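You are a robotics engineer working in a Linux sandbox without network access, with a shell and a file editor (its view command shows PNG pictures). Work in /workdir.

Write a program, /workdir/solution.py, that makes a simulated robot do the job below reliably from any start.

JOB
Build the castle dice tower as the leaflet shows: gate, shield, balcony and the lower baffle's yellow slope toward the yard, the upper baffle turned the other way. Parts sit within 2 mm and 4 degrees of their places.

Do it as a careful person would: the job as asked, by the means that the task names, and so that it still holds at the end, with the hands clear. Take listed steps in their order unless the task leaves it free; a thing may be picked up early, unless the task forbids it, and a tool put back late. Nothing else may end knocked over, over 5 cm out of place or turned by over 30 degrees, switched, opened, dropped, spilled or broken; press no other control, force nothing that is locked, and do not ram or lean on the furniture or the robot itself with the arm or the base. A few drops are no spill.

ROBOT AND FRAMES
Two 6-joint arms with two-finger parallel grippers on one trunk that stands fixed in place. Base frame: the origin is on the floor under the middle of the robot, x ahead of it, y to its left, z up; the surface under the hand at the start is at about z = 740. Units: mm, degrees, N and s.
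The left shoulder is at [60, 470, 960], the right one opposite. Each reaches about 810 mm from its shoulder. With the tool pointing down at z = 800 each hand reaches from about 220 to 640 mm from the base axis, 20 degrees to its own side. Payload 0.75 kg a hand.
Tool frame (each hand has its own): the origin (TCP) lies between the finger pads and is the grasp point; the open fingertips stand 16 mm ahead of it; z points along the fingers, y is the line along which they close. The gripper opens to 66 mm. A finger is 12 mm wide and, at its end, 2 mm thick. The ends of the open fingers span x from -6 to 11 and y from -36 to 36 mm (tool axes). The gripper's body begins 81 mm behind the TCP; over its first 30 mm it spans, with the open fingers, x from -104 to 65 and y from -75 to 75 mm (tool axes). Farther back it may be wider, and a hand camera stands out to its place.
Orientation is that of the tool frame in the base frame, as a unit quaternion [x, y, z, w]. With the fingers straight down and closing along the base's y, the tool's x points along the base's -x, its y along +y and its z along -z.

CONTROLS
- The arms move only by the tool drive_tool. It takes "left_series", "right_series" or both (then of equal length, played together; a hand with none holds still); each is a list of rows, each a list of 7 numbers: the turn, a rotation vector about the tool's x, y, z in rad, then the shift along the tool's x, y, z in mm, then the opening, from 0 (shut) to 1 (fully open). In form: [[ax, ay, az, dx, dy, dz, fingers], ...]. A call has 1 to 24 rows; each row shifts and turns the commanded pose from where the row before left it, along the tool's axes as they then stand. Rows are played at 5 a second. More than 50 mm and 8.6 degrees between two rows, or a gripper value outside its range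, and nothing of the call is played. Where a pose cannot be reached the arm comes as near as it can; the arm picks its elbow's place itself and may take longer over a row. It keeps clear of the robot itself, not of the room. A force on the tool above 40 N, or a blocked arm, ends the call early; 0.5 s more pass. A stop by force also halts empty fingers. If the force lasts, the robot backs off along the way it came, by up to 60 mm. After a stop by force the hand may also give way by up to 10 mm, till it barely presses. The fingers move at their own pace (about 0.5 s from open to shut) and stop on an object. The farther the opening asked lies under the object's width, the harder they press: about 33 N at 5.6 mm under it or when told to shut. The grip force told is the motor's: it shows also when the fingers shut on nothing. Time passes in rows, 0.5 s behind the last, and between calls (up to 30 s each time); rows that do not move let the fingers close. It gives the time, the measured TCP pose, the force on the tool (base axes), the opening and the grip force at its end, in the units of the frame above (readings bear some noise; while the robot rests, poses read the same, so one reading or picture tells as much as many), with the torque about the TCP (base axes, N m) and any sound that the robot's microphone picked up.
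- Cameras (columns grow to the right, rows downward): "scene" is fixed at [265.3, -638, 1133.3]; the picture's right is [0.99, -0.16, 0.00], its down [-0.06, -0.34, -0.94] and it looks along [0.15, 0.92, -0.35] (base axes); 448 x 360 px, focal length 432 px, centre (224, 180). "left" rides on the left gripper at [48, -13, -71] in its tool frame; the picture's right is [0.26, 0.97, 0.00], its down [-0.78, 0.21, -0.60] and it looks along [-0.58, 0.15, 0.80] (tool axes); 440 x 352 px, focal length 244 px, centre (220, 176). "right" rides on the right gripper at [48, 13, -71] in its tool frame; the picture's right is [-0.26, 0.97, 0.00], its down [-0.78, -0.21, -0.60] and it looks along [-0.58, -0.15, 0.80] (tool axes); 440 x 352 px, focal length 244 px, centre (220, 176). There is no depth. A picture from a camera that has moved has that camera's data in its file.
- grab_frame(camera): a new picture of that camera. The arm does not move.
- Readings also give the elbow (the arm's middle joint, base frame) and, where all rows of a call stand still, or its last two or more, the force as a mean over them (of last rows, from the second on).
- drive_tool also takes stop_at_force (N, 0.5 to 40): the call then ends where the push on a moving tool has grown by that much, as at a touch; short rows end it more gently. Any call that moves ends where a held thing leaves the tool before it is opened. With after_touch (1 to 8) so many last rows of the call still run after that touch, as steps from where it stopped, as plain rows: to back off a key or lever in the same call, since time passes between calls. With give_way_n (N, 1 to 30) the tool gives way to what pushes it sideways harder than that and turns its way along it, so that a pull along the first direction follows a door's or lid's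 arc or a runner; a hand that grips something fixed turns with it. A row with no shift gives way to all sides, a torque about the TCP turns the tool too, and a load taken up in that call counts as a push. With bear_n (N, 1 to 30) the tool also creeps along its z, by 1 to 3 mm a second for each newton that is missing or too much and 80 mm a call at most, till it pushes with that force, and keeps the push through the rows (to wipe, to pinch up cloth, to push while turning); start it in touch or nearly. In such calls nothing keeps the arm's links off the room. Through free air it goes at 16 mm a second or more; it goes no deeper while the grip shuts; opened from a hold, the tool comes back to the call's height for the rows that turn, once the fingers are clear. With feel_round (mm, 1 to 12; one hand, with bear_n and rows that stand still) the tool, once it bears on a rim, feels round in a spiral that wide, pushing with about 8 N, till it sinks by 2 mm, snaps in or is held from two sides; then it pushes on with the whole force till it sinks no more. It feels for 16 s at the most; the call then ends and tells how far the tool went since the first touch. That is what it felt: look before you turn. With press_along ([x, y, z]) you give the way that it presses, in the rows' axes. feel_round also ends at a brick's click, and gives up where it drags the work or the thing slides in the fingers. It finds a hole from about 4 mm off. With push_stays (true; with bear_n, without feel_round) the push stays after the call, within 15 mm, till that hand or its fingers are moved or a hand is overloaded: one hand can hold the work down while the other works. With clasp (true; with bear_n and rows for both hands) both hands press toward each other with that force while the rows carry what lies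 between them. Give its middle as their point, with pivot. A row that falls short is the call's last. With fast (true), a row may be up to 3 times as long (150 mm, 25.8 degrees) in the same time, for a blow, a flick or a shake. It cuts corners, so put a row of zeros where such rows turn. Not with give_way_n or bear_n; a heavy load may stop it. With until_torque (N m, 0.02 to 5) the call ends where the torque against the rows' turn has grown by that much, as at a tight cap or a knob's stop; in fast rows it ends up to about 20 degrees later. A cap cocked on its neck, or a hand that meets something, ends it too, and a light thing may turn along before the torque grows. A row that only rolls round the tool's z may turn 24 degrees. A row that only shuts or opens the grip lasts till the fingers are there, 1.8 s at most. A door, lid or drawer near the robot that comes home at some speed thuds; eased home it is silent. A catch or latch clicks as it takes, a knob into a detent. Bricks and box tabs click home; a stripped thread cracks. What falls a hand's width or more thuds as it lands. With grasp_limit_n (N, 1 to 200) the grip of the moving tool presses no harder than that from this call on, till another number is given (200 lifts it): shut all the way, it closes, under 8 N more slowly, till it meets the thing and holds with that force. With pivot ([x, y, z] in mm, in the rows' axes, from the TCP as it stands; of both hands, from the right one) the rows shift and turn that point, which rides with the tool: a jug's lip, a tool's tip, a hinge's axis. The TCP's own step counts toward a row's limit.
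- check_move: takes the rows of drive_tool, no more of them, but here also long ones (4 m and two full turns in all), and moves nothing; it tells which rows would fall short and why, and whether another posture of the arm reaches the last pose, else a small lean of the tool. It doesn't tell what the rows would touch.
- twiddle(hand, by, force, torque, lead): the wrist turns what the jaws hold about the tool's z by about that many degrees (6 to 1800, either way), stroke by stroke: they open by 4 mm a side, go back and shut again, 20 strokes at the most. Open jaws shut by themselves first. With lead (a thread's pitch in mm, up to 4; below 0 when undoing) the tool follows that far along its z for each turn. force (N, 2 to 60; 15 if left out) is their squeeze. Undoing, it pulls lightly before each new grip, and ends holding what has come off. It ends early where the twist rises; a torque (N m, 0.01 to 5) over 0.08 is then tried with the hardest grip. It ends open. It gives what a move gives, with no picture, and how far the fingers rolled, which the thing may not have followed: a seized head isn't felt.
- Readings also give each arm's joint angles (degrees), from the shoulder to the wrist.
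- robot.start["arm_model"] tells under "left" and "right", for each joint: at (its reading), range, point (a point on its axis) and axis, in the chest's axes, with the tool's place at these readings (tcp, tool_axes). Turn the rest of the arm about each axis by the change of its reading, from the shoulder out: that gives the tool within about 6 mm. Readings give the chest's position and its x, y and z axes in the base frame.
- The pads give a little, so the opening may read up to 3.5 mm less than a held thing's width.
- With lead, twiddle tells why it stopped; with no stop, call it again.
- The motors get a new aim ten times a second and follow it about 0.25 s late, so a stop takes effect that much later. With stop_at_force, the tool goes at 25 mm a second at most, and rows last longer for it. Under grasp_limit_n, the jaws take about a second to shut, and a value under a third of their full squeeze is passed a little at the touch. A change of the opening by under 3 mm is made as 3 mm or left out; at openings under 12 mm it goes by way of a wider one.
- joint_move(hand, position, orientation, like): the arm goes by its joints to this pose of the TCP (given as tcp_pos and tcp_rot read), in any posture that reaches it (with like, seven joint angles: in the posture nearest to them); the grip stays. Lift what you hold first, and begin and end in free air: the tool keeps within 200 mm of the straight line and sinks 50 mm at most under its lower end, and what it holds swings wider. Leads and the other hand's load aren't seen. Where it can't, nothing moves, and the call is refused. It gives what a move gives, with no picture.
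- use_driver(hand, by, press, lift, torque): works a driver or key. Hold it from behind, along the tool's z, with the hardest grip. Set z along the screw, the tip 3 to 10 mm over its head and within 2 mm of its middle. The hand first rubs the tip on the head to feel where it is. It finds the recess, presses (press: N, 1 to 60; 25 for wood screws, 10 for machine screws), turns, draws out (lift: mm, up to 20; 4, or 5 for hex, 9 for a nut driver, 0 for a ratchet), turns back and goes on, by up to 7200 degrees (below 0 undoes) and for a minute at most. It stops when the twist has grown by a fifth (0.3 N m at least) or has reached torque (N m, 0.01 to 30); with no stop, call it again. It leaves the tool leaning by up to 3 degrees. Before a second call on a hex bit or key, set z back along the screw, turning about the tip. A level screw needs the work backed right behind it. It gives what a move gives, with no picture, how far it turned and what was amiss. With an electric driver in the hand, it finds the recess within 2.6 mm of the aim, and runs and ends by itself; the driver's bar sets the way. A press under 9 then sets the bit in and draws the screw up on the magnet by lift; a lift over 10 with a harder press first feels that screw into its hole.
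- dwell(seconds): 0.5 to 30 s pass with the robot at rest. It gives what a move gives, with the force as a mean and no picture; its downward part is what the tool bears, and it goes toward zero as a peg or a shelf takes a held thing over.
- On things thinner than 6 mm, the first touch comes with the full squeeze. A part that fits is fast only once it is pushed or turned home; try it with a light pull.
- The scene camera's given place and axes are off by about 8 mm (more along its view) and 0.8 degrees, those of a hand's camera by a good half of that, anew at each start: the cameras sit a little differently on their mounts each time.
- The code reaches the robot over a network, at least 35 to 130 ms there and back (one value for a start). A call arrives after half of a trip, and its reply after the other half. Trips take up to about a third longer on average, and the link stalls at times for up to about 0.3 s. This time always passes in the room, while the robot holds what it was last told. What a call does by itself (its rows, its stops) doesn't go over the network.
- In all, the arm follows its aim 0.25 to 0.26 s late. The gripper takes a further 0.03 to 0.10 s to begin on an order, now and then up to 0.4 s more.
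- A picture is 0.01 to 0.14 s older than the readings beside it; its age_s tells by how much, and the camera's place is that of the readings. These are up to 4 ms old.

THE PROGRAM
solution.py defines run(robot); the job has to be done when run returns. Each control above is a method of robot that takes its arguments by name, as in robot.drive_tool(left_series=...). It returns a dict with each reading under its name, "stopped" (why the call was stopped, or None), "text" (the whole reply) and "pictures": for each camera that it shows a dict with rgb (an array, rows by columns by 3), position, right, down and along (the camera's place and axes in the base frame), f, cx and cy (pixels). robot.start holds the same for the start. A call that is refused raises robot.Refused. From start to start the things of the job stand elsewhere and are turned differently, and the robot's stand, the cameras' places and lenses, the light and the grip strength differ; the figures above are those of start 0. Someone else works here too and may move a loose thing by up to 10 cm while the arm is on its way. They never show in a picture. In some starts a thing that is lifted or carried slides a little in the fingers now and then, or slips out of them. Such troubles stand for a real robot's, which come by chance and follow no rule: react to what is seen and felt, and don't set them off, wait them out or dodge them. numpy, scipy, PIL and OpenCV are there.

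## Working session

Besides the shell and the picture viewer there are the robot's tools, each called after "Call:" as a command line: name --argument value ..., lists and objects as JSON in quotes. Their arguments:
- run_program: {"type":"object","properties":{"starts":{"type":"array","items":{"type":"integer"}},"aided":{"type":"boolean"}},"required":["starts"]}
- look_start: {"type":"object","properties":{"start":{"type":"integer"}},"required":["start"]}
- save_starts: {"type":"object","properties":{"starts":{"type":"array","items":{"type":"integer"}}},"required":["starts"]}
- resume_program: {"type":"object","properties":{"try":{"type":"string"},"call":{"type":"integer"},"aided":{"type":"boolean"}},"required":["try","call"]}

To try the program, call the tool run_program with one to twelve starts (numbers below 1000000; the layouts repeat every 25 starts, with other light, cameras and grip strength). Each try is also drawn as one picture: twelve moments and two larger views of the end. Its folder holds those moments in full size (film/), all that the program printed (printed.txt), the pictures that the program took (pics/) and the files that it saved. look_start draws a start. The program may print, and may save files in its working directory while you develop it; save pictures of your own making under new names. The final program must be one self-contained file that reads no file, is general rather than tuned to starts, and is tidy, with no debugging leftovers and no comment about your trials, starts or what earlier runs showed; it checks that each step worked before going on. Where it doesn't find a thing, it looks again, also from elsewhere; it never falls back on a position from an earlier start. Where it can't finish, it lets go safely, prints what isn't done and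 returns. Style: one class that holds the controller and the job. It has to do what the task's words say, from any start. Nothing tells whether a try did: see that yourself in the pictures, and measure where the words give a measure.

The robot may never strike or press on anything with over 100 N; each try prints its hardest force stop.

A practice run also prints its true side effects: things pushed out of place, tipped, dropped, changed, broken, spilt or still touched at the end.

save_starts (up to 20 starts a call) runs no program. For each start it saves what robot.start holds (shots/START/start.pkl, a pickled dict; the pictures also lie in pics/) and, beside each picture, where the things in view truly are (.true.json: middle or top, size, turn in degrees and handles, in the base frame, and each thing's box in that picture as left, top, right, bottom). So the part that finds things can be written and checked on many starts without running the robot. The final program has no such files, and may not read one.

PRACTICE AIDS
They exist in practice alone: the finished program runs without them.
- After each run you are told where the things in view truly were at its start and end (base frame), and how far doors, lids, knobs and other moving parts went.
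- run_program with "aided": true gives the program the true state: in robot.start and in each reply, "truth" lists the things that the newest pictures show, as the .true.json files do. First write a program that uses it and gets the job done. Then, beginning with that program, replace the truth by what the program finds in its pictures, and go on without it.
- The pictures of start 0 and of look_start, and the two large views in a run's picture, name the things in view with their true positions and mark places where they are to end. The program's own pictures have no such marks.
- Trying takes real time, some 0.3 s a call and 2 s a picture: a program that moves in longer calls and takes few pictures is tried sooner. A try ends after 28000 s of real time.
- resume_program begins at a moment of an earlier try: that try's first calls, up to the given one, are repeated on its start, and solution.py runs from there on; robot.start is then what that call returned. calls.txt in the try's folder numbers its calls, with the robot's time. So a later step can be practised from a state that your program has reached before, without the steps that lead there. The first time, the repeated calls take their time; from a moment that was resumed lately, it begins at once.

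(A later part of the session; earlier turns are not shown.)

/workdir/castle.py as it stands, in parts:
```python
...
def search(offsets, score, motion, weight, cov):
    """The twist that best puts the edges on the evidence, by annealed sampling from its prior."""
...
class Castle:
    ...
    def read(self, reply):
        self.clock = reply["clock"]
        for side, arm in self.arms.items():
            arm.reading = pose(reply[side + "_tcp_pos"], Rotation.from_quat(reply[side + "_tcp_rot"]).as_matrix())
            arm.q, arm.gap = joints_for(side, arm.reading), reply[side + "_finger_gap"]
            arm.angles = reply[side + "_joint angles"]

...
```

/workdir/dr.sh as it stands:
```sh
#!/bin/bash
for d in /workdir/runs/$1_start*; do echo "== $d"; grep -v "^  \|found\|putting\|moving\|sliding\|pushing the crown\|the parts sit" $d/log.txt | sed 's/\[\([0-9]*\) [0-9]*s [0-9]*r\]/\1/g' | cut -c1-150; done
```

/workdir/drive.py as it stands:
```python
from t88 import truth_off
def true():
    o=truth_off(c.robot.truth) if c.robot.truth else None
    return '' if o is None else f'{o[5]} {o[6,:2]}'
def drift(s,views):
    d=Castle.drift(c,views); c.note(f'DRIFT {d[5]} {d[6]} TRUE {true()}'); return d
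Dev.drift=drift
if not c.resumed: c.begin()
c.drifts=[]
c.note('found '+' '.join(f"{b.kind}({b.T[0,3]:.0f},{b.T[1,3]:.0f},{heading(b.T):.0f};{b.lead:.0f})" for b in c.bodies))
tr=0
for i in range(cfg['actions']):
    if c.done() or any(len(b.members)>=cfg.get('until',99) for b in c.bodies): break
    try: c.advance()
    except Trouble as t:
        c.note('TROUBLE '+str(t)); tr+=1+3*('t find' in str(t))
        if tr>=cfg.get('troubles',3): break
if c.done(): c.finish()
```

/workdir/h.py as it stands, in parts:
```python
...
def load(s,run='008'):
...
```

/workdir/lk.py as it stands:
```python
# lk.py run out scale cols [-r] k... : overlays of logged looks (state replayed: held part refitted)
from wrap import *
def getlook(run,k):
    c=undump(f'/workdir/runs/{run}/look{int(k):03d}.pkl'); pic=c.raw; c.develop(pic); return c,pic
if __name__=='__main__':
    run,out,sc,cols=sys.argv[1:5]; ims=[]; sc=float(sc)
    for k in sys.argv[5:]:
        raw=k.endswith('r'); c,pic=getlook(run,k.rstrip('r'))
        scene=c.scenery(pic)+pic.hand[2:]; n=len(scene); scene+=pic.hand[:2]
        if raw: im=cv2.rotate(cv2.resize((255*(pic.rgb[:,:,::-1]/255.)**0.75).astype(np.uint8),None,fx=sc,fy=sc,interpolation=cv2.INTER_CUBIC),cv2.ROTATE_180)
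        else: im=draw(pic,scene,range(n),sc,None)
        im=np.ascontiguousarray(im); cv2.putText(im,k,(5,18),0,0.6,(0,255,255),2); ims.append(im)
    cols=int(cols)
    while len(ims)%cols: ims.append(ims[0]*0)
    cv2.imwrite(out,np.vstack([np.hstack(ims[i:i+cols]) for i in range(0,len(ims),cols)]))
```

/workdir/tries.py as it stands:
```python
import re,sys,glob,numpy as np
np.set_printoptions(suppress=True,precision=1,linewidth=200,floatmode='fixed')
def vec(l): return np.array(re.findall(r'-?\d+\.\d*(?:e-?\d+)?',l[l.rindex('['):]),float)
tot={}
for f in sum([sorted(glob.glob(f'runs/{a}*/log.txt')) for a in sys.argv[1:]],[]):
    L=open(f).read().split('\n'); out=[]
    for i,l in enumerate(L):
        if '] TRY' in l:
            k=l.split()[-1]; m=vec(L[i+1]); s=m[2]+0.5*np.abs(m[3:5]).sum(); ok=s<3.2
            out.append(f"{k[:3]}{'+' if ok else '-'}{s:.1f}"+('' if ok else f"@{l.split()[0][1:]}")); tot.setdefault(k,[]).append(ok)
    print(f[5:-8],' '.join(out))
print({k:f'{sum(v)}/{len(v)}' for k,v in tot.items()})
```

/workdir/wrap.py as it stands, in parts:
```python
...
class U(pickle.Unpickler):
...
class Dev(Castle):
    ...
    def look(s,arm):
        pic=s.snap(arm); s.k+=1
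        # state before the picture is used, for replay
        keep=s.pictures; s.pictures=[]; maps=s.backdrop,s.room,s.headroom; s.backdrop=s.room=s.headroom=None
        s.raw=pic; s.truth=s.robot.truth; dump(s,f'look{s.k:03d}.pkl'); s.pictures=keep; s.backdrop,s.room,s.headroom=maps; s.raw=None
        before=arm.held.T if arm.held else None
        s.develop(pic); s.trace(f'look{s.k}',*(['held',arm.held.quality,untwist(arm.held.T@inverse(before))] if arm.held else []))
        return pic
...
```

Call:
run_program --starts '[87,88,89,90,91,92,93,94,95,96,97,98]' --aided true

```text
start 87: the program ran to its end; ended at 548 s after 308 calls; force stops 0; side effects: none; picture: runs/050_start87/film.png
truly, at the start (base frame, mm): castle courtyard middle [444.0, 3.0, 754.0], turned -95.0 degrees; beige ramp middle [550.0, 105.0, 755.0], turned -156.0 degrees; gate storey middle [372.0, 190.0, 762.0], turned 17.0 degrees; baffle floor middle [505.0, 203.0, 750.0], turned 40.0 degrees; shield storey middle [431.0, -99.0, 756.0], turned 106.0 degrees; baffle floor middle [521.0, 342.0, 750.0], turned 166.0 degrees; balcony storey middle [484.0, -225.0, 756.0], turned 55.0 degrees; battlements middle [536.0, -120.0, 755.0], turned 21.0 degrees; red roofed turret middle [317.0, -167.0, 758.0], turned -11.0 degrees
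truly, at the end (base frame, mm): castle courtyard middle [289.0, 5.0, 754.0], turned -79.0 degrees; beige ramp middle [320.0, 11.0, 771.0], turned -79.0 degrees; gate storey middle [320.0, 11.0, 778.0], turned -79.0 degrees; baffle floor middle [320.0, 12.0, 806.0], turned -79.0 degrees; shield storey middle [321.0, 12.0, 828.0], turned -79.0 degrees; baffle floor middle [321.0, 12.0, 850.0], turned 101.0 degrees; balcony storey middle [316.0, 11.0, 872.0], turned -79.0 degrees; battlements middle [320.0, 12.0, 899.0], turned -79.0 degrees; red roofed turret middle [351.0, -4.0, 924.0], turned 60.0 degrees
The tower is built.
calls 308 real 867 members [9]

start 88: the program ran to its end; ended at 659 s after 359 calls; force stops 0; side effects: none; picture: runs/050_start88/film.png
truly, at the start (base frame, mm): castle courtyard middle [566.0, 66.0, 754.0], turned -1.0 degrees; beige ramp middle [521.0, 185.0, 755.0], turned -87.0 degrees; gate storey middle [384.0, 220.0, 762.0], turned -57.0 degrees; baffle floor middle [424.0, 462.0, 750.0], turned 11.0 degrees; shield storey middle [571.0, 263.0, 756.0], turned -177.0 degrees; baffle floor middle [400.0, 326.0, 750.0], turned 80.0 degrees; balcony storey middle [445.0, -181.0, 756.0], turned 127.0 degrees; battlements middle [432.0, 26.0, 755.0], turned 176.0 degrees; red roofed turret middle [311.0, 148.0, 758.0], turned 134.0 degrees; leaflet middle [778.0, 188.0, 873.0], turned -95.0 degrees
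truly, at the end (base frame, mm): castle courtyard middle [319.0, -15.0, 754.0], turned 59.0 degrees; gate storey middle [292.0, 1.0, 778.0], turned 59.0 degrees; baffle floor middle [292.0, 1.0, 850.0], turned -121.0 degrees; shield storey middle [292.0, 1.0, 828.0], turned 59.0 degrees; baffle floor middle [292.0, 1.0, 806.0], turned 59.0 degrees; balcony storey middle [296.0, -1.0, 872.0], turned 59.0 degrees; battlements middle [292.0, 1.0, 899.0], turned 59.0 degrees; red roofed turret middle [280.0, 33.0, 924.0], turned 101.0 degrees
The tower is built.
calls 359 real 973 members [9]

start 89: the program ran to its end; ended at 573 s after 324 calls; force stops 0; side effects: none; picture: runs/050_start89/film.png
truly, at the start (base frame, mm): castle courtyard middle [499.0, 97.0, 754.0], turned -107.0 degrees; beige ramp middle [293.0, -71.0, 755.0], turned -34.0 degrees; gate storey middle [482.0, 396.0, 762.0], turned -146.0 degrees; baffle floor middle [512.0, 266.0, 750.0], turned 93.0 degrees; shield storey middle [314.0, 68.0, 756.0], turned -145.0 degrees; baffle floor middle [581.0, 448.0, 750.0], turned 40.0 degrees; balcony storey middle [325.0, 172.0, 756.0], turned 170.0 degrees; battlements middle [459.0, -88.0, 755.0], turned -22.0 degrees; red roofed turret middle [559.0, -49.0, 758.0], turned 51.0 degrees; leaflet middle [755.0, 214.0, 873.0], turned -93.0 degrees
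truly, at the end (base frame, mm): castle courtyard middle [279.0, -26.0, 754.0], turned -9.0 degrees; gate storey middle [284.0, 5.0, 778.0], turned -9.0 degrees; baffle floor middle [284.0, 5.0, 806.0], turned -9.0 degrees; shield storey middle [284.0, 5.0, 828.0], turned -9.0 degrees; baffle floor middle [284.0, 5.0, 850.0], turned 171.0 degrees; balcony storey middle [283.0, 1.0, 872.0], turned -9.0 degrees; battlements middle [284.0, 6.0, 899.0], turned -9.0 degrees; red roofed turret middle [309.0, 29.0, 924.0], turned -82.0 degrees
The tower is built.
calls 324 real 901 members [9]

start 90: the program ran to its end; ended at 707 s after 400 calls; force stops 0; side effects: none; picture: runs/050_start90/film.png
truly, at the start (base frame, mm): castle courtyard middle [476.0, 36.0, 754.0], turned -92.0 degrees; beige ramp middle [297.0, 213.0, 755.0], turned -102.0 degrees; gate storey middle [420.0, 172.0, 762.0], turned 98.0 degrees; baffle floor middle [420.0, 299.0, 750.0], turned -90.0 degrees; shield storey middle [386.0, -83.0, 756.0], turned 159.0 degrees; baffle floor middle [506.0, 245.0, 750.0], turned 9.0 degrees; balcony storey middle [450.0, -216.0, 756.0], turned -162.0 degrees; battlements middle [510.0, -79.0, 755.0], turned 68.0 degrees; red roofed turret middle [617.0, -85.0, 758.0], turned -70.0 degrees
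truly, at the end (base frame, mm): castle courtyard middle [287.0, -30.0, 754.0], turned -10.0 degrees; gate storey middle [294.0, 2.0, 778.0], turned -10.0 degrees; baffle floor middle [294.0, 2.0, 850.0], turned 170.0 degrees; shield storey middle [294.0, 2.0, 828.0], turned -10.0 degrees; baffle floor middle [294.0, 2.0, 806.0], turned -10.0 degrees; balcony storey middle [293.0, -2.0, 872.0], turned -10.0 degrees; battlements middle [293.0, 2.0, 899.0], turned -10.0 degrees; red roofed turret middle [319.0, 24.0, 924.0], turned -20.0 degrees
The tower is built.
calls 400 real 1141 members [9]

start 91: the program ran to its end; ended at 657 s after 371 calls; force stops 0; side effects: none; picture: runs/050_start91/film.png
truly, at the start (base frame, mm): castle courtyard middle [469.0, 198.0, 754.0], turned 112.0 degrees; beige ramp middle [300.0, 220.0, 755.0], turned -6.0 degrees; gate storey middle [392.0, 358.0, 762.0], turned -46.0 degrees; baffle floor middle [481.0, 459.0, 750.0], turned -64.0 degrees; shield storey middle [486.0, 64.0, 756.0], turned 83.0 degrees; baffle floor middle [597.0, 425.0, 750.0], turned -143.0 degrees; balcony storey middle [493.0, -139.0, 756.0], turned 121.0 degrees; battlements middle [580.0, 92.0, 755.0], turned -82.0 degrees; red roofed turret middle [354.0, 91.0, 758.0], turned -174.0 degrees
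truly, at the end (base frame, mm): castle courtyard middle [291.0, 37.0, 754.0], turned 171.0 degrees; gate storey middle [286.0, 5.0, 778.0], turned 171.0 degrees; baffle floor middle [286.0, 5.0, 806.0], turned 171.0 degrees; shield storey middle [286.0, 5.0, 828.0], turned 171.0 degrees; baffle floor middle [286.0, 5.0, 850.0], turned -9.0 degrees; balcony storey middle [287.0, 10.0, 872.0], turned 171.0 degrees; battlements middle [287.0, 6.0, 899.0], turned 171.0 degrees; red roofed turret middle [261.0, -17.0, 924.0], turned 57.0 degrees
The tower is built.
calls 371 real 1000 members [9]

start 92: the program ran to its end; ended at 596 s after 328 calls; force stops 0; side effects: none; picture: runs/050_start92/film.png
truly, at the start (base frame, mm): castle courtyard middle [528.0, -14.0, 754.0], turned -120.0 degrees; beige ramp middle [426.0, 183.0, 755.0], turned -41.0 degrees; gate storey middle [476.0, 323.0, 762.0], turned -63.0 degrees; baffle floor middle [582.0, 196.0, 750.0], turned 154.0 degrees; shield storey middle [458.0, -273.0, 756.0], turned 78.0 degrees; baffle floor middle [726.0, 290.0, 750.0], turned -5.0 degrees; balcony storey middle [315.0, -52.0, 756.0], turned -94.0 degrees; battlements middle [428.0, -169.0, 755.0], turned 151.0 degrees; red roofed turret middle [518.0, 120.0, 758.0], turned 172.0 degrees
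truly, at the end (base frame, mm): castle courtyard middle [279.0, 24.0, 754.0], turned 179.0 degrees; beige ramp middle [278.0, -8.0, 771.0], turned 179.0 degrees; gate storey middle [279.0, -8.0, 778.0], turned 179.0 degrees; baffle floor middle [279.0, -8.0, 850.0], turned -1.0 degrees; shield storey middle [279.0, -8.0, 828.0], turned 179.0 degrees; baffle floor middle [279.0, -8.0, 806.0], turned 179.0 degrees; balcony storey middle [279.0, -3.0, 872.0], turned 179.0 degrees; battlements middle [279.0, -8.0, 899.0], turned 180.0 degrees; red roofed turret middle [257.0, -34.0, 924.0], turned -99.0 degrees
The tower is built.
calls 328 real 909 members [9]

start 93: the program ran to its end; ended at 814 s after 449 calls; force stops 0; side effects: none; picture: runs/050_start93/film.png
truly, at the start (base frame, mm): castle courtyard middle [465.0, -70.0, 754.0], turned -104.0 degrees; beige ramp middle [586.0, 120.0, 755.0], turned -51.0 degrees; gate storey middle [394.0, 249.0, 762.0], turned 166.0 degrees; baffle floor middle [638.0, 27.0, 750.0], turned -21.0 degrees; shield storey middle [391.0, 45.0, 756.0], turned 176.0 degrees; baffle floor middle [561.0, 272.0, 750.0], turned -73.0 degrees; balcony storey middle [621.0, -134.0, 756.0], turned 66.0 degrees; battlements middle [455.0, -232.0, 755.0], turned -9.0 degrees; red roofed turret middle [689.0, -240.0, 758.0], turned -22.0 degrees
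truly, at the end (base frame, mm): castle courtyard middle [294.0, 29.0, 754.0], turned 179.0 degrees; beige ramp middle [293.0, -3.0, 771.0], turned 179.0 degrees; gate storey middle [293.0, -3.0, 778.0], turned 179.0 degrees; baffle floor middle [293.0, -3.0, 806.0], turned 179.0 degrees; shield storey middle [293.0, -3.0, 828.0], turned 179.0 degrees; baffle floor middle [293.0, -3.0, 850.0], turned -1.0 degrees; balcony storey middle [293.0, 1.0, 872.0], turned 179.0 degrees; battlements middle [293.0, -3.0, 899.0], turned 179.0 degrees; red roofed turret middle [271.0, -30.0, 924.0], turned -130.0 degrees
The tower is built.
calls 449 real 1137 members [9]

start 94: the program ran to its end; ended at 570 s after 314 calls; force stops 0; side effects: none; picture: runs/050_start94/film.png
truly, at the start (base frame, mm): castle courtyard middle [558.0, 1.0, 754.0], turned 96.0 degrees; beige ramp middle [363.0, 151.0, 755.0], turned -9.0 degrees; gate storey middle [427.0, 285.0, 762.0], turned -161.0 degrees; baffle floor middle [535.0, 160.0, 750.0], turned -177.0 degrees; shield storey middle [472.0, -170.0, 756.0], turned -68.0 degrees; baffle floor middle [380.0, -11.0, 750.0], turned -120.0 degrees; balcony storey middle [455.0, -296.0, 756.0], turned 138.0 degrees; battlements middle [617.0, -204.0, 755.0], turned -77.0 degrees; red roofed turret middle [400.0, -123.0, 758.0], turned -163.0 degrees
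truly, at the end (base frame, mm): castle courtyard middle [344.0, 7.0, 754.0], turned 86.0 degrees; gate storey middle [312.0, 9.0, 778.0], turned 86.0 degrees; baffle floor middle [311.0, 9.0, 850.0], turned -93.0 degrees; shield storey middle [312.0, 9.0, 828.0], turned 86.0 degrees; baffle floor middle [312.0, 9.0, 806.0], turned 86.0 degrees; balcony storey middle [316.0, 9.0, 872.0], turned 87.0 degrees; battlements middle [311.0, 9.0, 899.0], turned 87.0 degrees; red roofed turret middle [286.0, 31.0, 924.0], turned 60.0 degrees
The tower is built.
calls 314 real 904 members [9]

start 95: the program ran to its end; ended at 596 s after 336 calls; force stops 0; side effects: none; picture: runs/050_start95/film.png
truly, at the start (base frame, mm): castle courtyard middle [429.0, 53.0, 754.0], turned -93.0 degrees; beige ramp middle [490.0, 185.0, 755.0], turned -111.0 degrees; gate storey middle [702.0, 323.0, 762.0], turned 59.0 degrees; baffle floor middle [600.0, 175.0, 750.0], turned -141.0 degrees; shield storey middle [469.0, -308.0, 756.0], turned -162.0 degrees; baffle floor middle [550.0, 320.0, 750.0], turned -59.0 degrees; balcony storey middle [435.0, -171.0, 756.0], turned -144.0 degrees; battlements middle [562.0, -9.0, 755.0], turned -85.0 degrees; red roofed turret middle [537.0, -134.0, 758.0], turned 167.0 degrees; leaflet middle [793.0, -52.0, 873.0], turned -90.0 degrees
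truly, at the end (base frame, mm): castle courtyard middle [285.0, 32.0, 754.0], turned -171.0 degrees; beige ramp middle [290.0, 1.0, 771.0], turned -171.0 degrees; gate storey middle [290.0, 1.0, 778.0], turned -171.0 degrees; baffle floor middle [290.0, 1.0, 806.0], turned -171.0 degrees; shield storey middle [291.0, 1.0, 828.0], turned -171.0 degrees; baffle floor middle [291.0, 1.0, 850.0], turned 9.0 degrees; balcony storey middle [290.0, 6.0, 872.0], turned -171.0 degrees; battlements middle [290.0, 1.0, 899.0], turned -171.0 degrees; red roofed turret middle [273.0, -29.0, 924.0], turned -171.0 degrees
The tower is built.
calls 336 real 927 members [9]

start 96: the program ran to its end; ended at 544 s after 307 calls; force stops 0; side effects: none; picture: runs/050_start96/film.png
truly, at the start (base frame, mm): castle courtyard middle [506.0, -38.0, 754.0], turned 25.0 degrees; beige ramp middle [365.0, 155.0, 755.0], turned -84.0 degrees; gate storey middle [607.0, 251.0, 762.0], turned 180.0 degrees; baffle floor middle [507.0, 229.0, 750.0], turned -146.0 degrees; shield storey middle [562.0, -366.0, 756.0], turned -123.0 degrees; baffle floor middle [407.0, 265.0, 750.0], turned -120.0 degrees; balcony storey middle [671.0, -257.0, 756.0], turned 91.0 degrees; battlements middle [554.0, -232.0, 755.0], turned -82.0 degrees; red roofed turret middle [382.0, -125.0, 758.0], turned -3.0 degrees
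truly, at the end (base frame, mm): castle courtyard middle [330.0, -17.0, 754.0], turned 69.0 degrees; gate storey middle [300.0, -6.0, 778.0], turned 69.0 degrees; baffle floor middle [300.0, -6.0, 850.0], turned -111.0 degrees; shield storey middle [300.0, -6.0, 828.0], turned 69.0 degrees; baffle floor middle [301.0, -6.0, 806.0], turned 69.0 degrees; balcony storey middle [304.0, -7.0, 872.0], turned 69.0 degrees; battlements middle [300.0, -6.0, 899.0], turned 69.0 degrees; red roofed turret middle [282.0, 24.0, 924.0], turned 8.0 degrees
The tower is built.
calls 307 real 853 members [9]

start 97: the program ran to its end; ended at 529 s after 295 calls; force stops 0; side effects: none; picture: runs/050_start97/film.png
truly, at the start (base frame, mm): castle courtyard middle [526.0, 5.0, 754.0], turned 92.0 degrees; beige ramp middle [525.0, 162.0, 755.0], turned 81.0 degrees; gate storey middle [608.0, 322.0, 762.0], turned 14.0 degrees; baffle floor middle [387.0, 358.0, 750.0], turned -55.0 degrees; shield storey middle [325.0, 191.0, 756.0], turned -50.0 degrees; baffle floor middle [595.0, 452.0, 750.0], turned 131.0 degrees; balcony storey middle [561.0, -112.0, 756.0], turned -15.0 degrees; battlements middle [276.0, 15.0, 755.0], turned 64.0 degrees; red roofed turret middle [587.0, -183.0, 758.0], turned 20.0 degrees
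truly, at the end (base frame, mm): castle courtyard middle [332.0, 0.0, 754.0], turned 90.0 degrees; gate storey middle [300.0, 0.0, 778.0], turned 90.0 degrees; baffle floor middle [300.0, 0.0, 806.0], turned 90.0 degrees; shield storey middle [300.0, 1.0, 828.0], turned 90.0 degrees; baffle floor middle [300.0, 0.0, 850.0], turned -90.0 degrees; balcony storey middle [304.0, 0.0, 872.0], turned 90.0 degrees; battlements middle [299.0, 0.0, 899.0], turned 90.0 degrees; red roofed turret middle [273.0, 22.0, 924.0], turned 95.0 degrees
The tower is built.
calls 295 real 843 members [9]

start 98: the program ran to its end; ended at 699 s after 400 calls; force stops 0; side effects: none; picture: runs/050_start98/film.png
truly, at the start (base frame, mm): castle courtyard middle [467.0, 213.0, 754.0], turned 7.0 degrees; beige ramp middle [388.0, 451.0, 755.0], turned -9.0 degrees; gate storey middle [602.0, 185.0, 762.0], turned 160.0 degrees; baffle floor middle [558.0, 369.0, 750.0], turned 128.0 degrees; shield storey middle [516.0, 79.0, 756.0], turned -113.0 degrees; baffle floor middle [238.0, 231.0, 750.0], turned -172.0 degrees; balcony storey middle [622.0, -95.0, 756.0], turned 31.0 degrees; battlements middle [387.0, -79.0, 755.0], turned -35.0 degrees; red roofed turret middle [327.0, 50.0, 758.0], turned 27.0 degrees; leaflet middle [761.0, 239.0, 873.0], turned -87.0 degrees
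truly, at the end (base frame, mm): castle courtyard middle [301.0, -31.0, 754.0], turned 10.0 degrees; beige ramp middle [296.0, 0.0, 771.0], turned 10.0 degrees; gate storey middle [296.0, 0.0, 778.0], turned 10.0 degrees; baffle floor middle [296.0, 0.0, 850.0], turned -170.0 degrees; shield storey middle [296.0, 1.0, 828.0], turned 10.0 degrees; baffle floor middle [296.0, 0.0, 806.0], turned 10.0 degrees; balcony storey middle [297.0, -4.0, 872.0], turned 10.0 degrees; battlements middle [296.0, 0.0, 899.0], turned 10.0 degrees; red roofed turret middle [313.0, 30.0, 924.0], turned -15.0 degrees
The tower is built.
calls 400 real 994 members [9]
```

```bash
cd /workdir && ./dr.sh 050; cp castle.py /tmp/castle_050.py; rm -rf /tmp/src_050; cp -r src /tmp/src_050; python tries.py 050 2>&1 | tail -12; python tries.py 049 2>&1 | tail -12
```

```text
== /workdir/runs/050_start87
35 TROUBLE the yard isn't where it was
281 DRIFT [-1.2   1.43] [-0.71  1.15] TRUE [-1.16  0.94 -0.3 ] [-0.64  0.57]
307 DRIFT [-0.7   0.37] [-0.36  0.25] TRUE [-0.61  0.16 -0.11] [-0.41  0.15]
308 end
== /workdir/runs/050_start88
32 taking another look at the shield
35 still looking for: baffle
323 DRIFT [ 1.32 -0.29] [ 1.36 -0.5 ] TRUE [ 0.93  0.02 -0.05] [ 1.05 -0.03]
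341 DRIFT [ 0.5  -0.43] [ 1.09 -0.74] TRUE [ 0.12 -0.47 -0.03] [ 0.14 -0.57]
358 DRIFT [ 0.09 -0.47] [ 0.74 -0.77] TRUE [ 0.02 -0.44 -0.06] [ 0.12 -0.57]
359 end
== /workdir/runs/050_start89
306 DRIFT [1.17 0.68] [1.56 0.6 ] TRUE [ 0.89  0.49 -0.02] [1.  0.5]
323 DRIFT [-0.09  0.44] [0.41 0.13] TRUE [-0.11  0.34 -0.01] [-0.07  0.33]
324 end
== /workdir/runs/050_start90
32 taking another look at the shield
379 DRIFT [1.25 0.24] [ 1.45 -0.25] TRUE [1.12 0.33 0.01] [1.39 0.02]
399 DRIFT [0.13 0.14] [ 0.41 -0.42] TRUE [0.18 0.17 0.04] [ 0.34 -0.15]
400 end
== /workdir/runs/050_start91
350 DRIFT [ 0.6  -0.15] [ 1.75 -0.9 ] TRUE [ 0.34 -0.64 -0.21] [ 0.88 -0.94]
370 DRIFT [-0.88 -0.06] [-0.64 -0.14] TRUE [-0.4  -0.77 -0.15] [-0.07 -1.07]
371 end
== /workdir/runs/050_start92
34 TROUBLE the balcony isn't where it was
327 DRIFT [-0.7 -0.4] [-0.5  -0.71] TRUE [-0.09 -0.33  0.39] [-0.01 -0.44]
328 end
== /workdir/runs/050_start93
32 taking another look at the balcony
35 still looking for: yard, shield
416 DRIFT [ 0.53 -0.78] [ 1.25 -0.98] TRUE [ 1.39 -0.76  0.  ] [ 1.68 -0.74]
448 DRIFT [-0.3  0.1] [ 0.36 -0.19] TRUE [0.43 0.23 0.02] [0.61 0.32]
449 end
== /workdir/runs/050_start94
65 TROUBLE the crown isn't where it was
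313 DRIFT [-0.31  0.23] [-0.57  0.29] TRUE [-0.27  0.67  0.97] [-0.89  0.85]
314 end
== /workdir/runs/050_start95
298 DRIFT [-0.87 -0.54] [-0.39 -0.93] TRUE [-0.93 -0.68 -0.13] [-0.79 -1.02]
315 DRIFT [-1.09 -0.11] [-0.57 -0.61] TRUE [-0.93 -0.68 -0.13] [-0.79 -1.02]
335 DRIFT [-0.27 -0.1 ] [ 0.4  -0.49] TRUE [-0.11 -0.43 -0.14] [ 0.24 -0.5 ]
336 end
== /workdir/runs/050_start96
286 DRIFT [-0.33 -1.53] [-0.22 -1.7 ] TRUE [ 0.01 -1.25 -0.08] [ 0.05 -1.51]
306 DRIFT [-0.35  0.18] [-0.32  0.16] TRUE [-0.05  0.32 -0.07] [0.12 0.46]
307 end
== /workdir/runs/050_start97
32 taking another look at the shield
294 DRIFT [-0.39 -0.09] [ 0.12 -0.17] TRUE [ 0.25  0.58 -0.18] [0.69 0.29]
295 end
== /workdir/runs/050_start98
399 DRIFT [-0.04 -0.39] [ 0.25 -0.74] TRUE [ 0.58 -0.41 -0.09] [ 0.96 -0.66]
400 end
050_start88 ram+2.4 gat-4.1@144 gat+1.1 baf+1.1 shi+1.3 baf+1.3 bal+1.1 cro+0.8 tur+0.7
050_start89 ram+1.9 gat+0.6 baf+0.9 shi+0.9 baf+0.3 bal+0.4 cro+0.2 tur+0.5
050_start90 ram+1.9 gat+0.4 baf+0.4 shi+0.4 baf+1.3 bal+1.1 cro+-0.3 tur-5.7@326 tur-13.4@339 tur-6.1@354 tur-8.0@362 tur+0.7
050_start91 ram+1.2 gat+1.2 baf+1.6 shi-7.0@194 shi-5.8@208 shi+0.8 baf-5.4@247 baf+0.9 bal+-0.1 cro+0.6 tur+0.0
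050_start92 ram+2.3 gat+1.6 baf+1.7 shi+0.1 baf+0.5 bal+1.0 cro+0.1 tur+0.4
050_start93 ram+1.9 gat+0.6 baf+1.1 shi+1.1 baf-5.1@313 baf+0.1 bal+0.8 cro+0.4 tur+-0.6
050_start94 ram+1.9 gat+0.6 baf+0.1 shi+1.1 baf+0.5 bal+0.4 cro+0.1 tur+0.6
050_start95 ram+1.2 gat+2.1 baf+0.5 shi+0.8 baf+1.1 bal+0.5 cro+0.6 tur+0.5
050_start96 ram+0.7 gat+0.7 baf+1.9 shi+1.4 baf+0.6 bal+1.1 cro+-0.1 tur+-0.0
050_start97 ram+0.6 gat+0.2 baf+0.8 shi+1.5 baf+0.7 bal+1.4 cro+0.2 tur+0.1
050_start98 ram+1.3 gat+2.6 baf+1.5 shi+1.3 baf+1.9 bal+0.2 cro+-0.4 tur+0.4
{'ramp': '12/12', 'gate': '12/13', 'baffle': '24/26', 'shield': '12/14', 'balcony': '12/12', 'crown': '12/12', 'turret': '12/16'}
049_start63 ram+2.0 gat+0.9 baf+1.2 shi+1.0 baf+2.2 bal+0.4 cro+2.0 tur+-1.7
049_start64 ram+1.5 gat+0.6 baf+0.9 shi+0.8 baf+1.2 bal+0.6 cro+0.7 tur+0.9
049_start65 ram+1.1 gat-4.4@170 gat-4.2@186 gat+0.8 baf+1.2 shi+0.3 baf+0.3 bal-5.2@311 bal+0.2 cro+-0.0 tur+0.3
049_start66 ram+1.5 gat+0.4 baf+0.6 shi+1.3 baf+0.6 bal+1.1 cro+0.2 tur+-0.5
049_start67 ram-4.7@130 ram+1.8 gat+0.8 baf+1.2 shi+1.1 baf+0.4 bal+0.3 cro+0.6 tur+0.2
049_start68 ram+1.3 gat+0.4 baf+0.9 shi+0.8 baf+-0.1 bal+0.7 cro+0.1 tur+0.3
049_start69 ram+1.7 gat+1.0 baf+-0.1 shi+1.3 baf+0.1 bal+2.1 cro+-0.2 tur+0.7
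049_start70 ram+1.6 gat+0.9 baf+0.3 shi+0.6 baf+1.3 bal+0.5 cro+-0.1 tur+2.2
049_start71 ram+1.1 gat+0.6 baf+-0.1 shi+1.5 baf+-0.1 bal+0.2 cro+-0.2 tur-4.3@319 tur-4.3@326 tur-11.3@337 tur-4.2@345 tur-4.3@354 tur-12.2@363 tur-4.8@371 tur-11.5@383 tur-3.7@391 tur-8.6@398 tur-8.7@405 tur+0.9
049_start72 ram+1.4 gat+0.9 baf+1.3 shi+0.9 baf+2.0 bal+2.5 cro+0.9 tur+1.2
049_start73 ram+2.0 gat+1.2 baf+1.4 shi+0.5 baf+1.2 bal+0.4 cro+1.4 tur+0.2
{'ramp': '12/13', 'gate': '12/14', 'baffle': '24/24', 'shield': '12/12', 'balcony': '12/13', 'crown': '12/12', 'turret': '12/23'}
```

```bash
cd /workdir && awk '/putting the turret/{p=1} /DRIFT/{p=0} p' runs/049_start71/log.txt | grep -v TRY | cut -c1-170 | uniq | head -90
```

```text
[288 493s 958r] putting the turret on with the right hand
  [292 500s] look67
  [292 500s]      turret found 0.6 0.96 321 [-0.21  0.02 -0.14  0.   -0.02  0.14]
  [293 502s]   settle 0 [-0.29  1.12 -0.25 -0.09 -0.12 -0.3 ] > [-0.29  1.12 -0.25 -0.09 -0.12 -0.3 ] 0.76
  [294 504s]   settle 0 [ 0.99 -0.13 -0.25 -0.05  0.19 -0.01] > [ 0.99 -0.13 -0.25 -0.05  0.19 -0.01] 0.69
  [295 504s] look68
  [295 504s]      turret found 0.48 0.94 396 [-0.08 -0.18  0.49  0.07 -0.05 -0.45]
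  [298 507s] look69 held 0.48 [ 0.35 -0.59 -0.53 -0.26 -0.12 -0.06]
  [303 518s] look70 held 0.5 [ 0.13  0.13 -0.23  0.13 -0.31  0.03]
  [303 518s]      yard found 0.48 0.87 2697 [-1.56 -0.34 -0.09 -0.1   0.32  0.09]
  [306 523s] look71 held 0.5 [ 1.17  0.12 -2.6   0.34 -2.37  0.06]
  [306 523s]      yard found 0.5 0.93 2031 [-1.51 -0.52 -0.12 -0.22  0.45 -0.04]
  [316 537s]   settle 10 [-0.19  0.48  4.69  2.   -1.51 -0.04] > [-0.32 -0.23  0.28  1.92 -1.67 -0.17] 1.49
  [317 540s] standoff [ 0.1   0.82  3.16  2.5  -2.33 -0.21]
  [319 542s] look72 held 0.47 [-0.01 -0.11  0.21  0.27  0.41  0.05]
  [319 542s]      yard found 0.48 0.9 2049 [-0.77 -1.34  0.89 -1.31  0.97  0.36]
  [319 542s] standoff [ 0.16  0.2   3.39 -1.22  0.57 -0.33]
  [322 545s] look73 held 0.45 [ 0.06  0.06 -0.37  0.   -0.55  0.  ]
  [322 545s]      yard found 0.49 0.92 1977 [-3.08 -2.93  0.22 -0.41  0.71 -0.21]
  [323 548s]   settle 1 [-0.25 -1.68  6.12  0.33 -0.22  0.28] > [ 0.06  0.18  0.91  1.05 -0.59  0.2 ] 0.86
  [324 550s] standoff [-0.04  1.17  3.17  1.65 -1.23  0.32]
  [326 552s] look74 held 0.46 [ 0.01 -0.13  0.35  0.25  0.47  0.05]
  [326 552s]      yard found 0.49 0.89 1748 [-1.48 -1.57  0.71 -1.42  1.01 -0.1 ]
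  [326 552s] standoff [ 0.11  0.23  3.17 -1.4   0.81 -0.1 ]
  [329 555s] look75 held 0.45 [-0.   -0.03 -0.11  0.26 -0.07  0.05]
  [329 555s]      yard found 0.5 0.91 2075 [-2.72 -2.67 -0.07  0.18  0.57 -0.19]
  [335 564s]   settle 6 [-2.21 -2.43  3.    0.03 -0.25  0.03] > [-0.49 -0.11  0.42  0.18  0.05  0.16] 1.04
  [336 567s] standoff [-1.37 -2.31 11.25 -0.08  0.08  0.09]
  [337 567s] look76 held 0.5 [-0.03 -0.02  0.13  0.07  0.07  0.01]
  [337 567s]      yard found 0.49 0.91 2115 [-2.24 -0.05 -0.07 -0.26  0.93  0.04]
  [337 567s] standoff [-0.85 -1.79 11.15 -0.18  0.11  0.06]
  [340 570s] look77 held 0.46 [ 0.02  0.02 -0.16 -0.08 -0.35 -0.03]
  [340 570s]      yard found 0.48 0.92 1963 [-1.78 -0.32 -0.52  0.13  0.51  0.15]
  [342 573s]   settle 2 [-0.97 -0.25  2.93  0.5  -0.1   0.15] > [ 0.05  0.05 -0.23  0.62 -0.43  0.1 ] 0.42
  [343 576s] standoff [ 0.7   0.7   3.    0.97 -0.81 -0.04]
  [345 578s] look78 held 0.49 [ 0.03 -0.03  0.17  0.05  0.32 -0.01]
  [345 578s]      yard found 0.48 0.9 2107 [-1.61 -0.38  0.67 -0.83  0.79 -0.  ]
  [345 578s] standoff [ 0.39  0.32  3.35 -0.83  0.84  0.19]
  [348 581s] look79 held 0.46 [-0.05  0.05 -0.23 -0.24 -0.68 -0.06]
  [348 581s]      yard found 0.5 0.92 1923 [-2.43 -1.65 -0.23 -0.29  0.47 -0.03]
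  [351 586s]   settle 3 [-2.49 -0.22  6.49  0.58  0.33 -0.19] > [ 0.44  0.25 -0.16  0.88 -0.55 -0.19] 1.14
  [352 589s] standoff [-0.28  0.26  3.    1.46 -1.19 -0.16]
  [354 590s] look80 held 0.48 [ 0.02 -0.01  0.23  0.06  0.45  0.01]
  [354 590s]      yard found 0.49 0.9 2100 [-0.7  -1.32  0.62 -1.09  0.54 -0.14]
  [354 590s] standoff [ 0.43  0.22  3.32 -0.98  0.92  0.18]
  [357 594s] look81 held 0.43 [-0.04  0.04 -0.3  -0.05 -0.68 -0.02]
  [357 594s]      yard found 0.48 0.91 2073 [-1.7  -2.45  0.16 -0.39  0.43  0.09]
  [361 600s]   settle 4 [-0.62  0.2   1.4   0.83 -0.18 -0.26] > [-0.07  0.2   0.66  0.8  -0.44 -0.23] 0.72
  [362 603s] standoff [ 0.52 -0.71 11.58  0.87 -0.29 -0.25]
  [363 603s] look82 held 0.45 [ 0.02 -0.01  0.05  0.1  -0.06  0.02]
  [363 603s]      yard found 0.48 0.92 2130 [-0.78 -0.55 -0.31 -0.15  0.32 -0.04]
  [363 603s] standoff [ 0.68 -0.92 11.56  0.86 -0.39 -0.22]
  [366 606s] look83 held 0.47 [ 0.07  0.02 -0.28 -0.02 -0.5  -0.02]
  [366 606s]      yard found 0.48 0.92 2042 [-1.33 -1.27  0.28 -0.43  0.5   0.28]
  [368 610s]   settle 2 [-0.28  0.37  1.06  0.6  -0.57 -0.2 ] > [ 0.5   0.01  0.25  0.52 -0.74 -0.33] 1.11
  [369 612s] standoff [ 0.38  1.37  3.41  0.89 -1.47 -0.35]
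  [371 614s] look84 held 0.44 [ 0.01 -0.05  0.28  0.19  0.74  0.06]
  [371 614s]      yard found 0.46 0.9 2010 [-1.27 -1.33  0.54 -0.89  0.47 -0.14]
  [371 614s] standoff [ 0.72  0.09  3.86 -1.23  0.65  0.09]
  [374 618s] look85 held 0.45 [-0.04 -0.05  0.14  0.15  0.09  0.04]
  [374 618s]      yard found 0.5 0.89 2044 [-1.78 -1.92 -0.03 -0.12  0.46 -0.24]
  [381 628s]   settle 7 [-1.01 -1.06  3.62 -0.19 -0.13  0.1 ] > [-0.5  -0.02  0.57 -0.6  -0.04 -0.03] 1.08
  [382 630s] standoff [-2.16 -2.74 11.43 -0.89  0.12  0.05]
  [383 630s] look86 held 0.47 [-0.13  0.03  0.21  0.08 -0.42  0.01]
  [383 630s]      yard found 0.47 0.89 1988 [-0.62 -0.91  0.57 -0.9   0.47  0.2 ]
  [383 630s] standoff [-1.14 -1.08 11.16 -0.59 -0.13 -0.13]
  [386 634s] look87 held 0.49 [ 0.    0.01 -0.21 -0.08 -0.59 -0.04]
  [386 634s]      yard found 0.48 0.92 1936 [-1.31 -1.68  0.19 -0.21  0.3  -0.06]
  [388 637s]   settle 2 [-1.42 -0.4   4.66  0.5  -0.16 -0.05] > [ 0.21  0.2  -1.02  0.65 -0.59 -0.01] 0.87
  [389 639s] standoff [ 0.86  0.66  3.12  0.98 -0.85 -0.07]
  [391 641s] look88 held 0.52 [-0.99  0.08  2.57 -0.95  2.45 -0.29]
  [391 641s]      yard found 0.48 0.88 1689 [-1.16 -1.09  0.82 -1.04  0.83 -0.06]
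  [391 641s] standoff [-0.16  0.02  1.18 -2.26  2.82  0.24]
  [394 645s] look89 held 0.47 [-0.08 -0.02  0.28 -0.11  0.22 -0.04]
  [394 645s]      yard found 0.5 0.91 2059 [-1.65 -1.52 -0.51  0.29  0.19 -0.  ]
  [396 649s]   settle 2 [-2.74 -1.79  2.37 -0.05  0.4  -0.02] > [-0.32  0.1  -1.4   0.06  0.06 -0.07] 0.96
  [397 651s] standoff [-3.24 -0.48  8.45 -0.01  0.28 -0.08]
  [398 651s] look90 held 0.49 [-0.1   0.01  0.09 -0.12  0.   -0.04]
  [398 651s]      yard found 0.49 0.92 2172 [-0.4   0.33 -0.28  0.02  0.34 -0.05]
  [398 651s] standoff [-2.65 -0.29  8.35  0.05  0.4  -0.04]
  [401 654s] look91 held 0.5 [-0.07 -0.01  0.18  0.06  0.04  0.  ]
  [401 654s]      yard found 0.52 0.91 2002 [-1.32  0.29 -0.41  0.23  0.23 -0.  ]
  [403 658s]   settle 2 [-1.84  0.59  4.73 -0.04  0.12 -0.02] > [-0.1  -0.39  0.23 -0.05 -0.62 -0.11] 0.88
  [404 661s] standoff [-0.3  -2.25  8.29  0.03 -0.83 -0.09]
  [405 661s] look92 held 0.51 [ 0.    0.03 -0.02 -0.17 -0.01 -0.06]
  [405 661s]      yard found 0.49 0.92 2215 [-0.79  0.58 -0.49  0.05  0.33 -0.06]
  [405 661s] standoff [-0.11 -1.85  8.32  0.14 -0.67 -0.03]
  [408 664s] look93 held 0.49 [-0.06 -0.04  0.1  -0.07 -0.06 -0.01]
  [408 664s]      yard found 0.49 0.92 1944 [-0.52 -0.72 -0.11 -0.09  0.22  0.04]
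  [415 674s]   settle 7 [-0.34 -0.59  4.44 -0.06  0.26  0.1 ] > [-0.19  0.46  0.97  0.39  0.05  0.19] 1.13
```

```bash
cd /workdir && cat > t93.py <<'E'
from wrap import *
import re
rows=[]
for d in sorted(glob.glob('runs/0[345]*_start*')):
    try: L=open(d+'/log.txt').read().split('\n')
    except Exception: continue
    k=None
    for i,l in enumerate(L):
        m=re.search(r'look(\d+)',l)
        if m: k=int(m.group(1))
        if 'TRY turret' in l:
            e=np.array(L[i+1].split('[')[-1].strip('] ').split(),float)
            try: tr=U(open(f'{d}/look{k:03d}.pkl','rb')).load()['truth']
            except Exception: continue
            t=[x for x in tr or [] if 'turret' in x['name']]
            if t: rows.append((t[0]['foot_top_z'][0]-906,e[2],0.5*np.abs(e[3:5]).sum(),d[5:],k))
A=np.array([r[:3] for r in rows]); print(len(A))
for z in np.unique(A[:,0]): s=A[A[:,0]==z]; print(z,len(s),np.sort(s[:,1])[[0,len(s)//2,-1]],np.sort(s[:,1]+s[:,2])[[0,len(s)//2,-1]])
print([r for r in rows if abs(r[0]-r[1])>2 or 1<r[0]<7])
E
python t93.py | sed 's/np.float64//g'; python lk.py 049_start71 /tmp/a.png 1.8 2 70 71
```

```text
233
-1.0 133 [-4.03 -0.44  5.4 ] [-2.8   0.61  6.12]
0.0 32 [-2.56 -0.18  1.89] [-2.18  1.2   6.26]
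1.0 6 [-1.91  0.53  1.54] [-0.45  1.59  2.34]
2.0 1 [-1.35 -1.35 -1.35] [1.27 1.27 1.27]
7.0 48 [ 4.99  8.1  12.8 ] [ 5.45  8.57 13.43]
8.0 13 [ 7.2   7.64 11.37] [ 7.82  8.41 12.24]
[(1.0, (-1.91), (1.46), '038_start106', 83), (2.0, (-1.35), (2.6199999999999997), '038_start106', 92), (0.0, (-2.56), (0.38), '038_start107', 75), (0.0, (-2.05), (2.88), '038_start111', 71), (-1.0, (2.05), (0.45499999999999996), '039_start157', 117), (0.0, (-2.01), (0.915), '039_start158', 164), (7.0, (4.99), (0.46), '039_start158', 169), (-1.0, (-3.21), (1.25), '039_start158', 171), (7.0, (4.99), (1.025), '039_start159', 146), (7.0, (11.25), (0.19), '047_start37', 62), (7.0, (10.72), (0.405), '047_start37', 64), (8.0, (11.37), (0.875), '047_start37', 66), (-1.0, (3.51), (0.4), '047_start37', 68), (7.0, (10.91), (0.095), '047_start37', 70), (-1.0, (4.12), (0.8699999999999999), '047_start37', 72), (7.0, (10.77), (0.395), '047_start37', 74), (-1.0, (-4.03), (1.4300000000000002), '047_start40', 83), (-1.0, (3.39), (0.895), '049_start71', 72), (-1.0, (3.17), (1.105), '049_start71', 74), (7.0, (11.15), (0.145), '049_start71', 76), (-1.0, (3.35), (0.835), '049_start71', 78), (-1.0, (3.32), (0.95), '049_start71', 80), (7.0, (11.56), (0.625), '049_start71', 82), (-1.0, (3.86), (0.94), '049_start71', 84), (7.0, (11.16), (0.36), '049_start71', 86), (-1.0, (1.18), (2.54), '049_start71', 88), (-1.0, (5.25), (0.46499999999999997), '050_start90', 76), (7.0, (12.8), (0.63), '050_start90', 78), (-1.0, (5.4), (0.725), '050_start90', 80)]
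```

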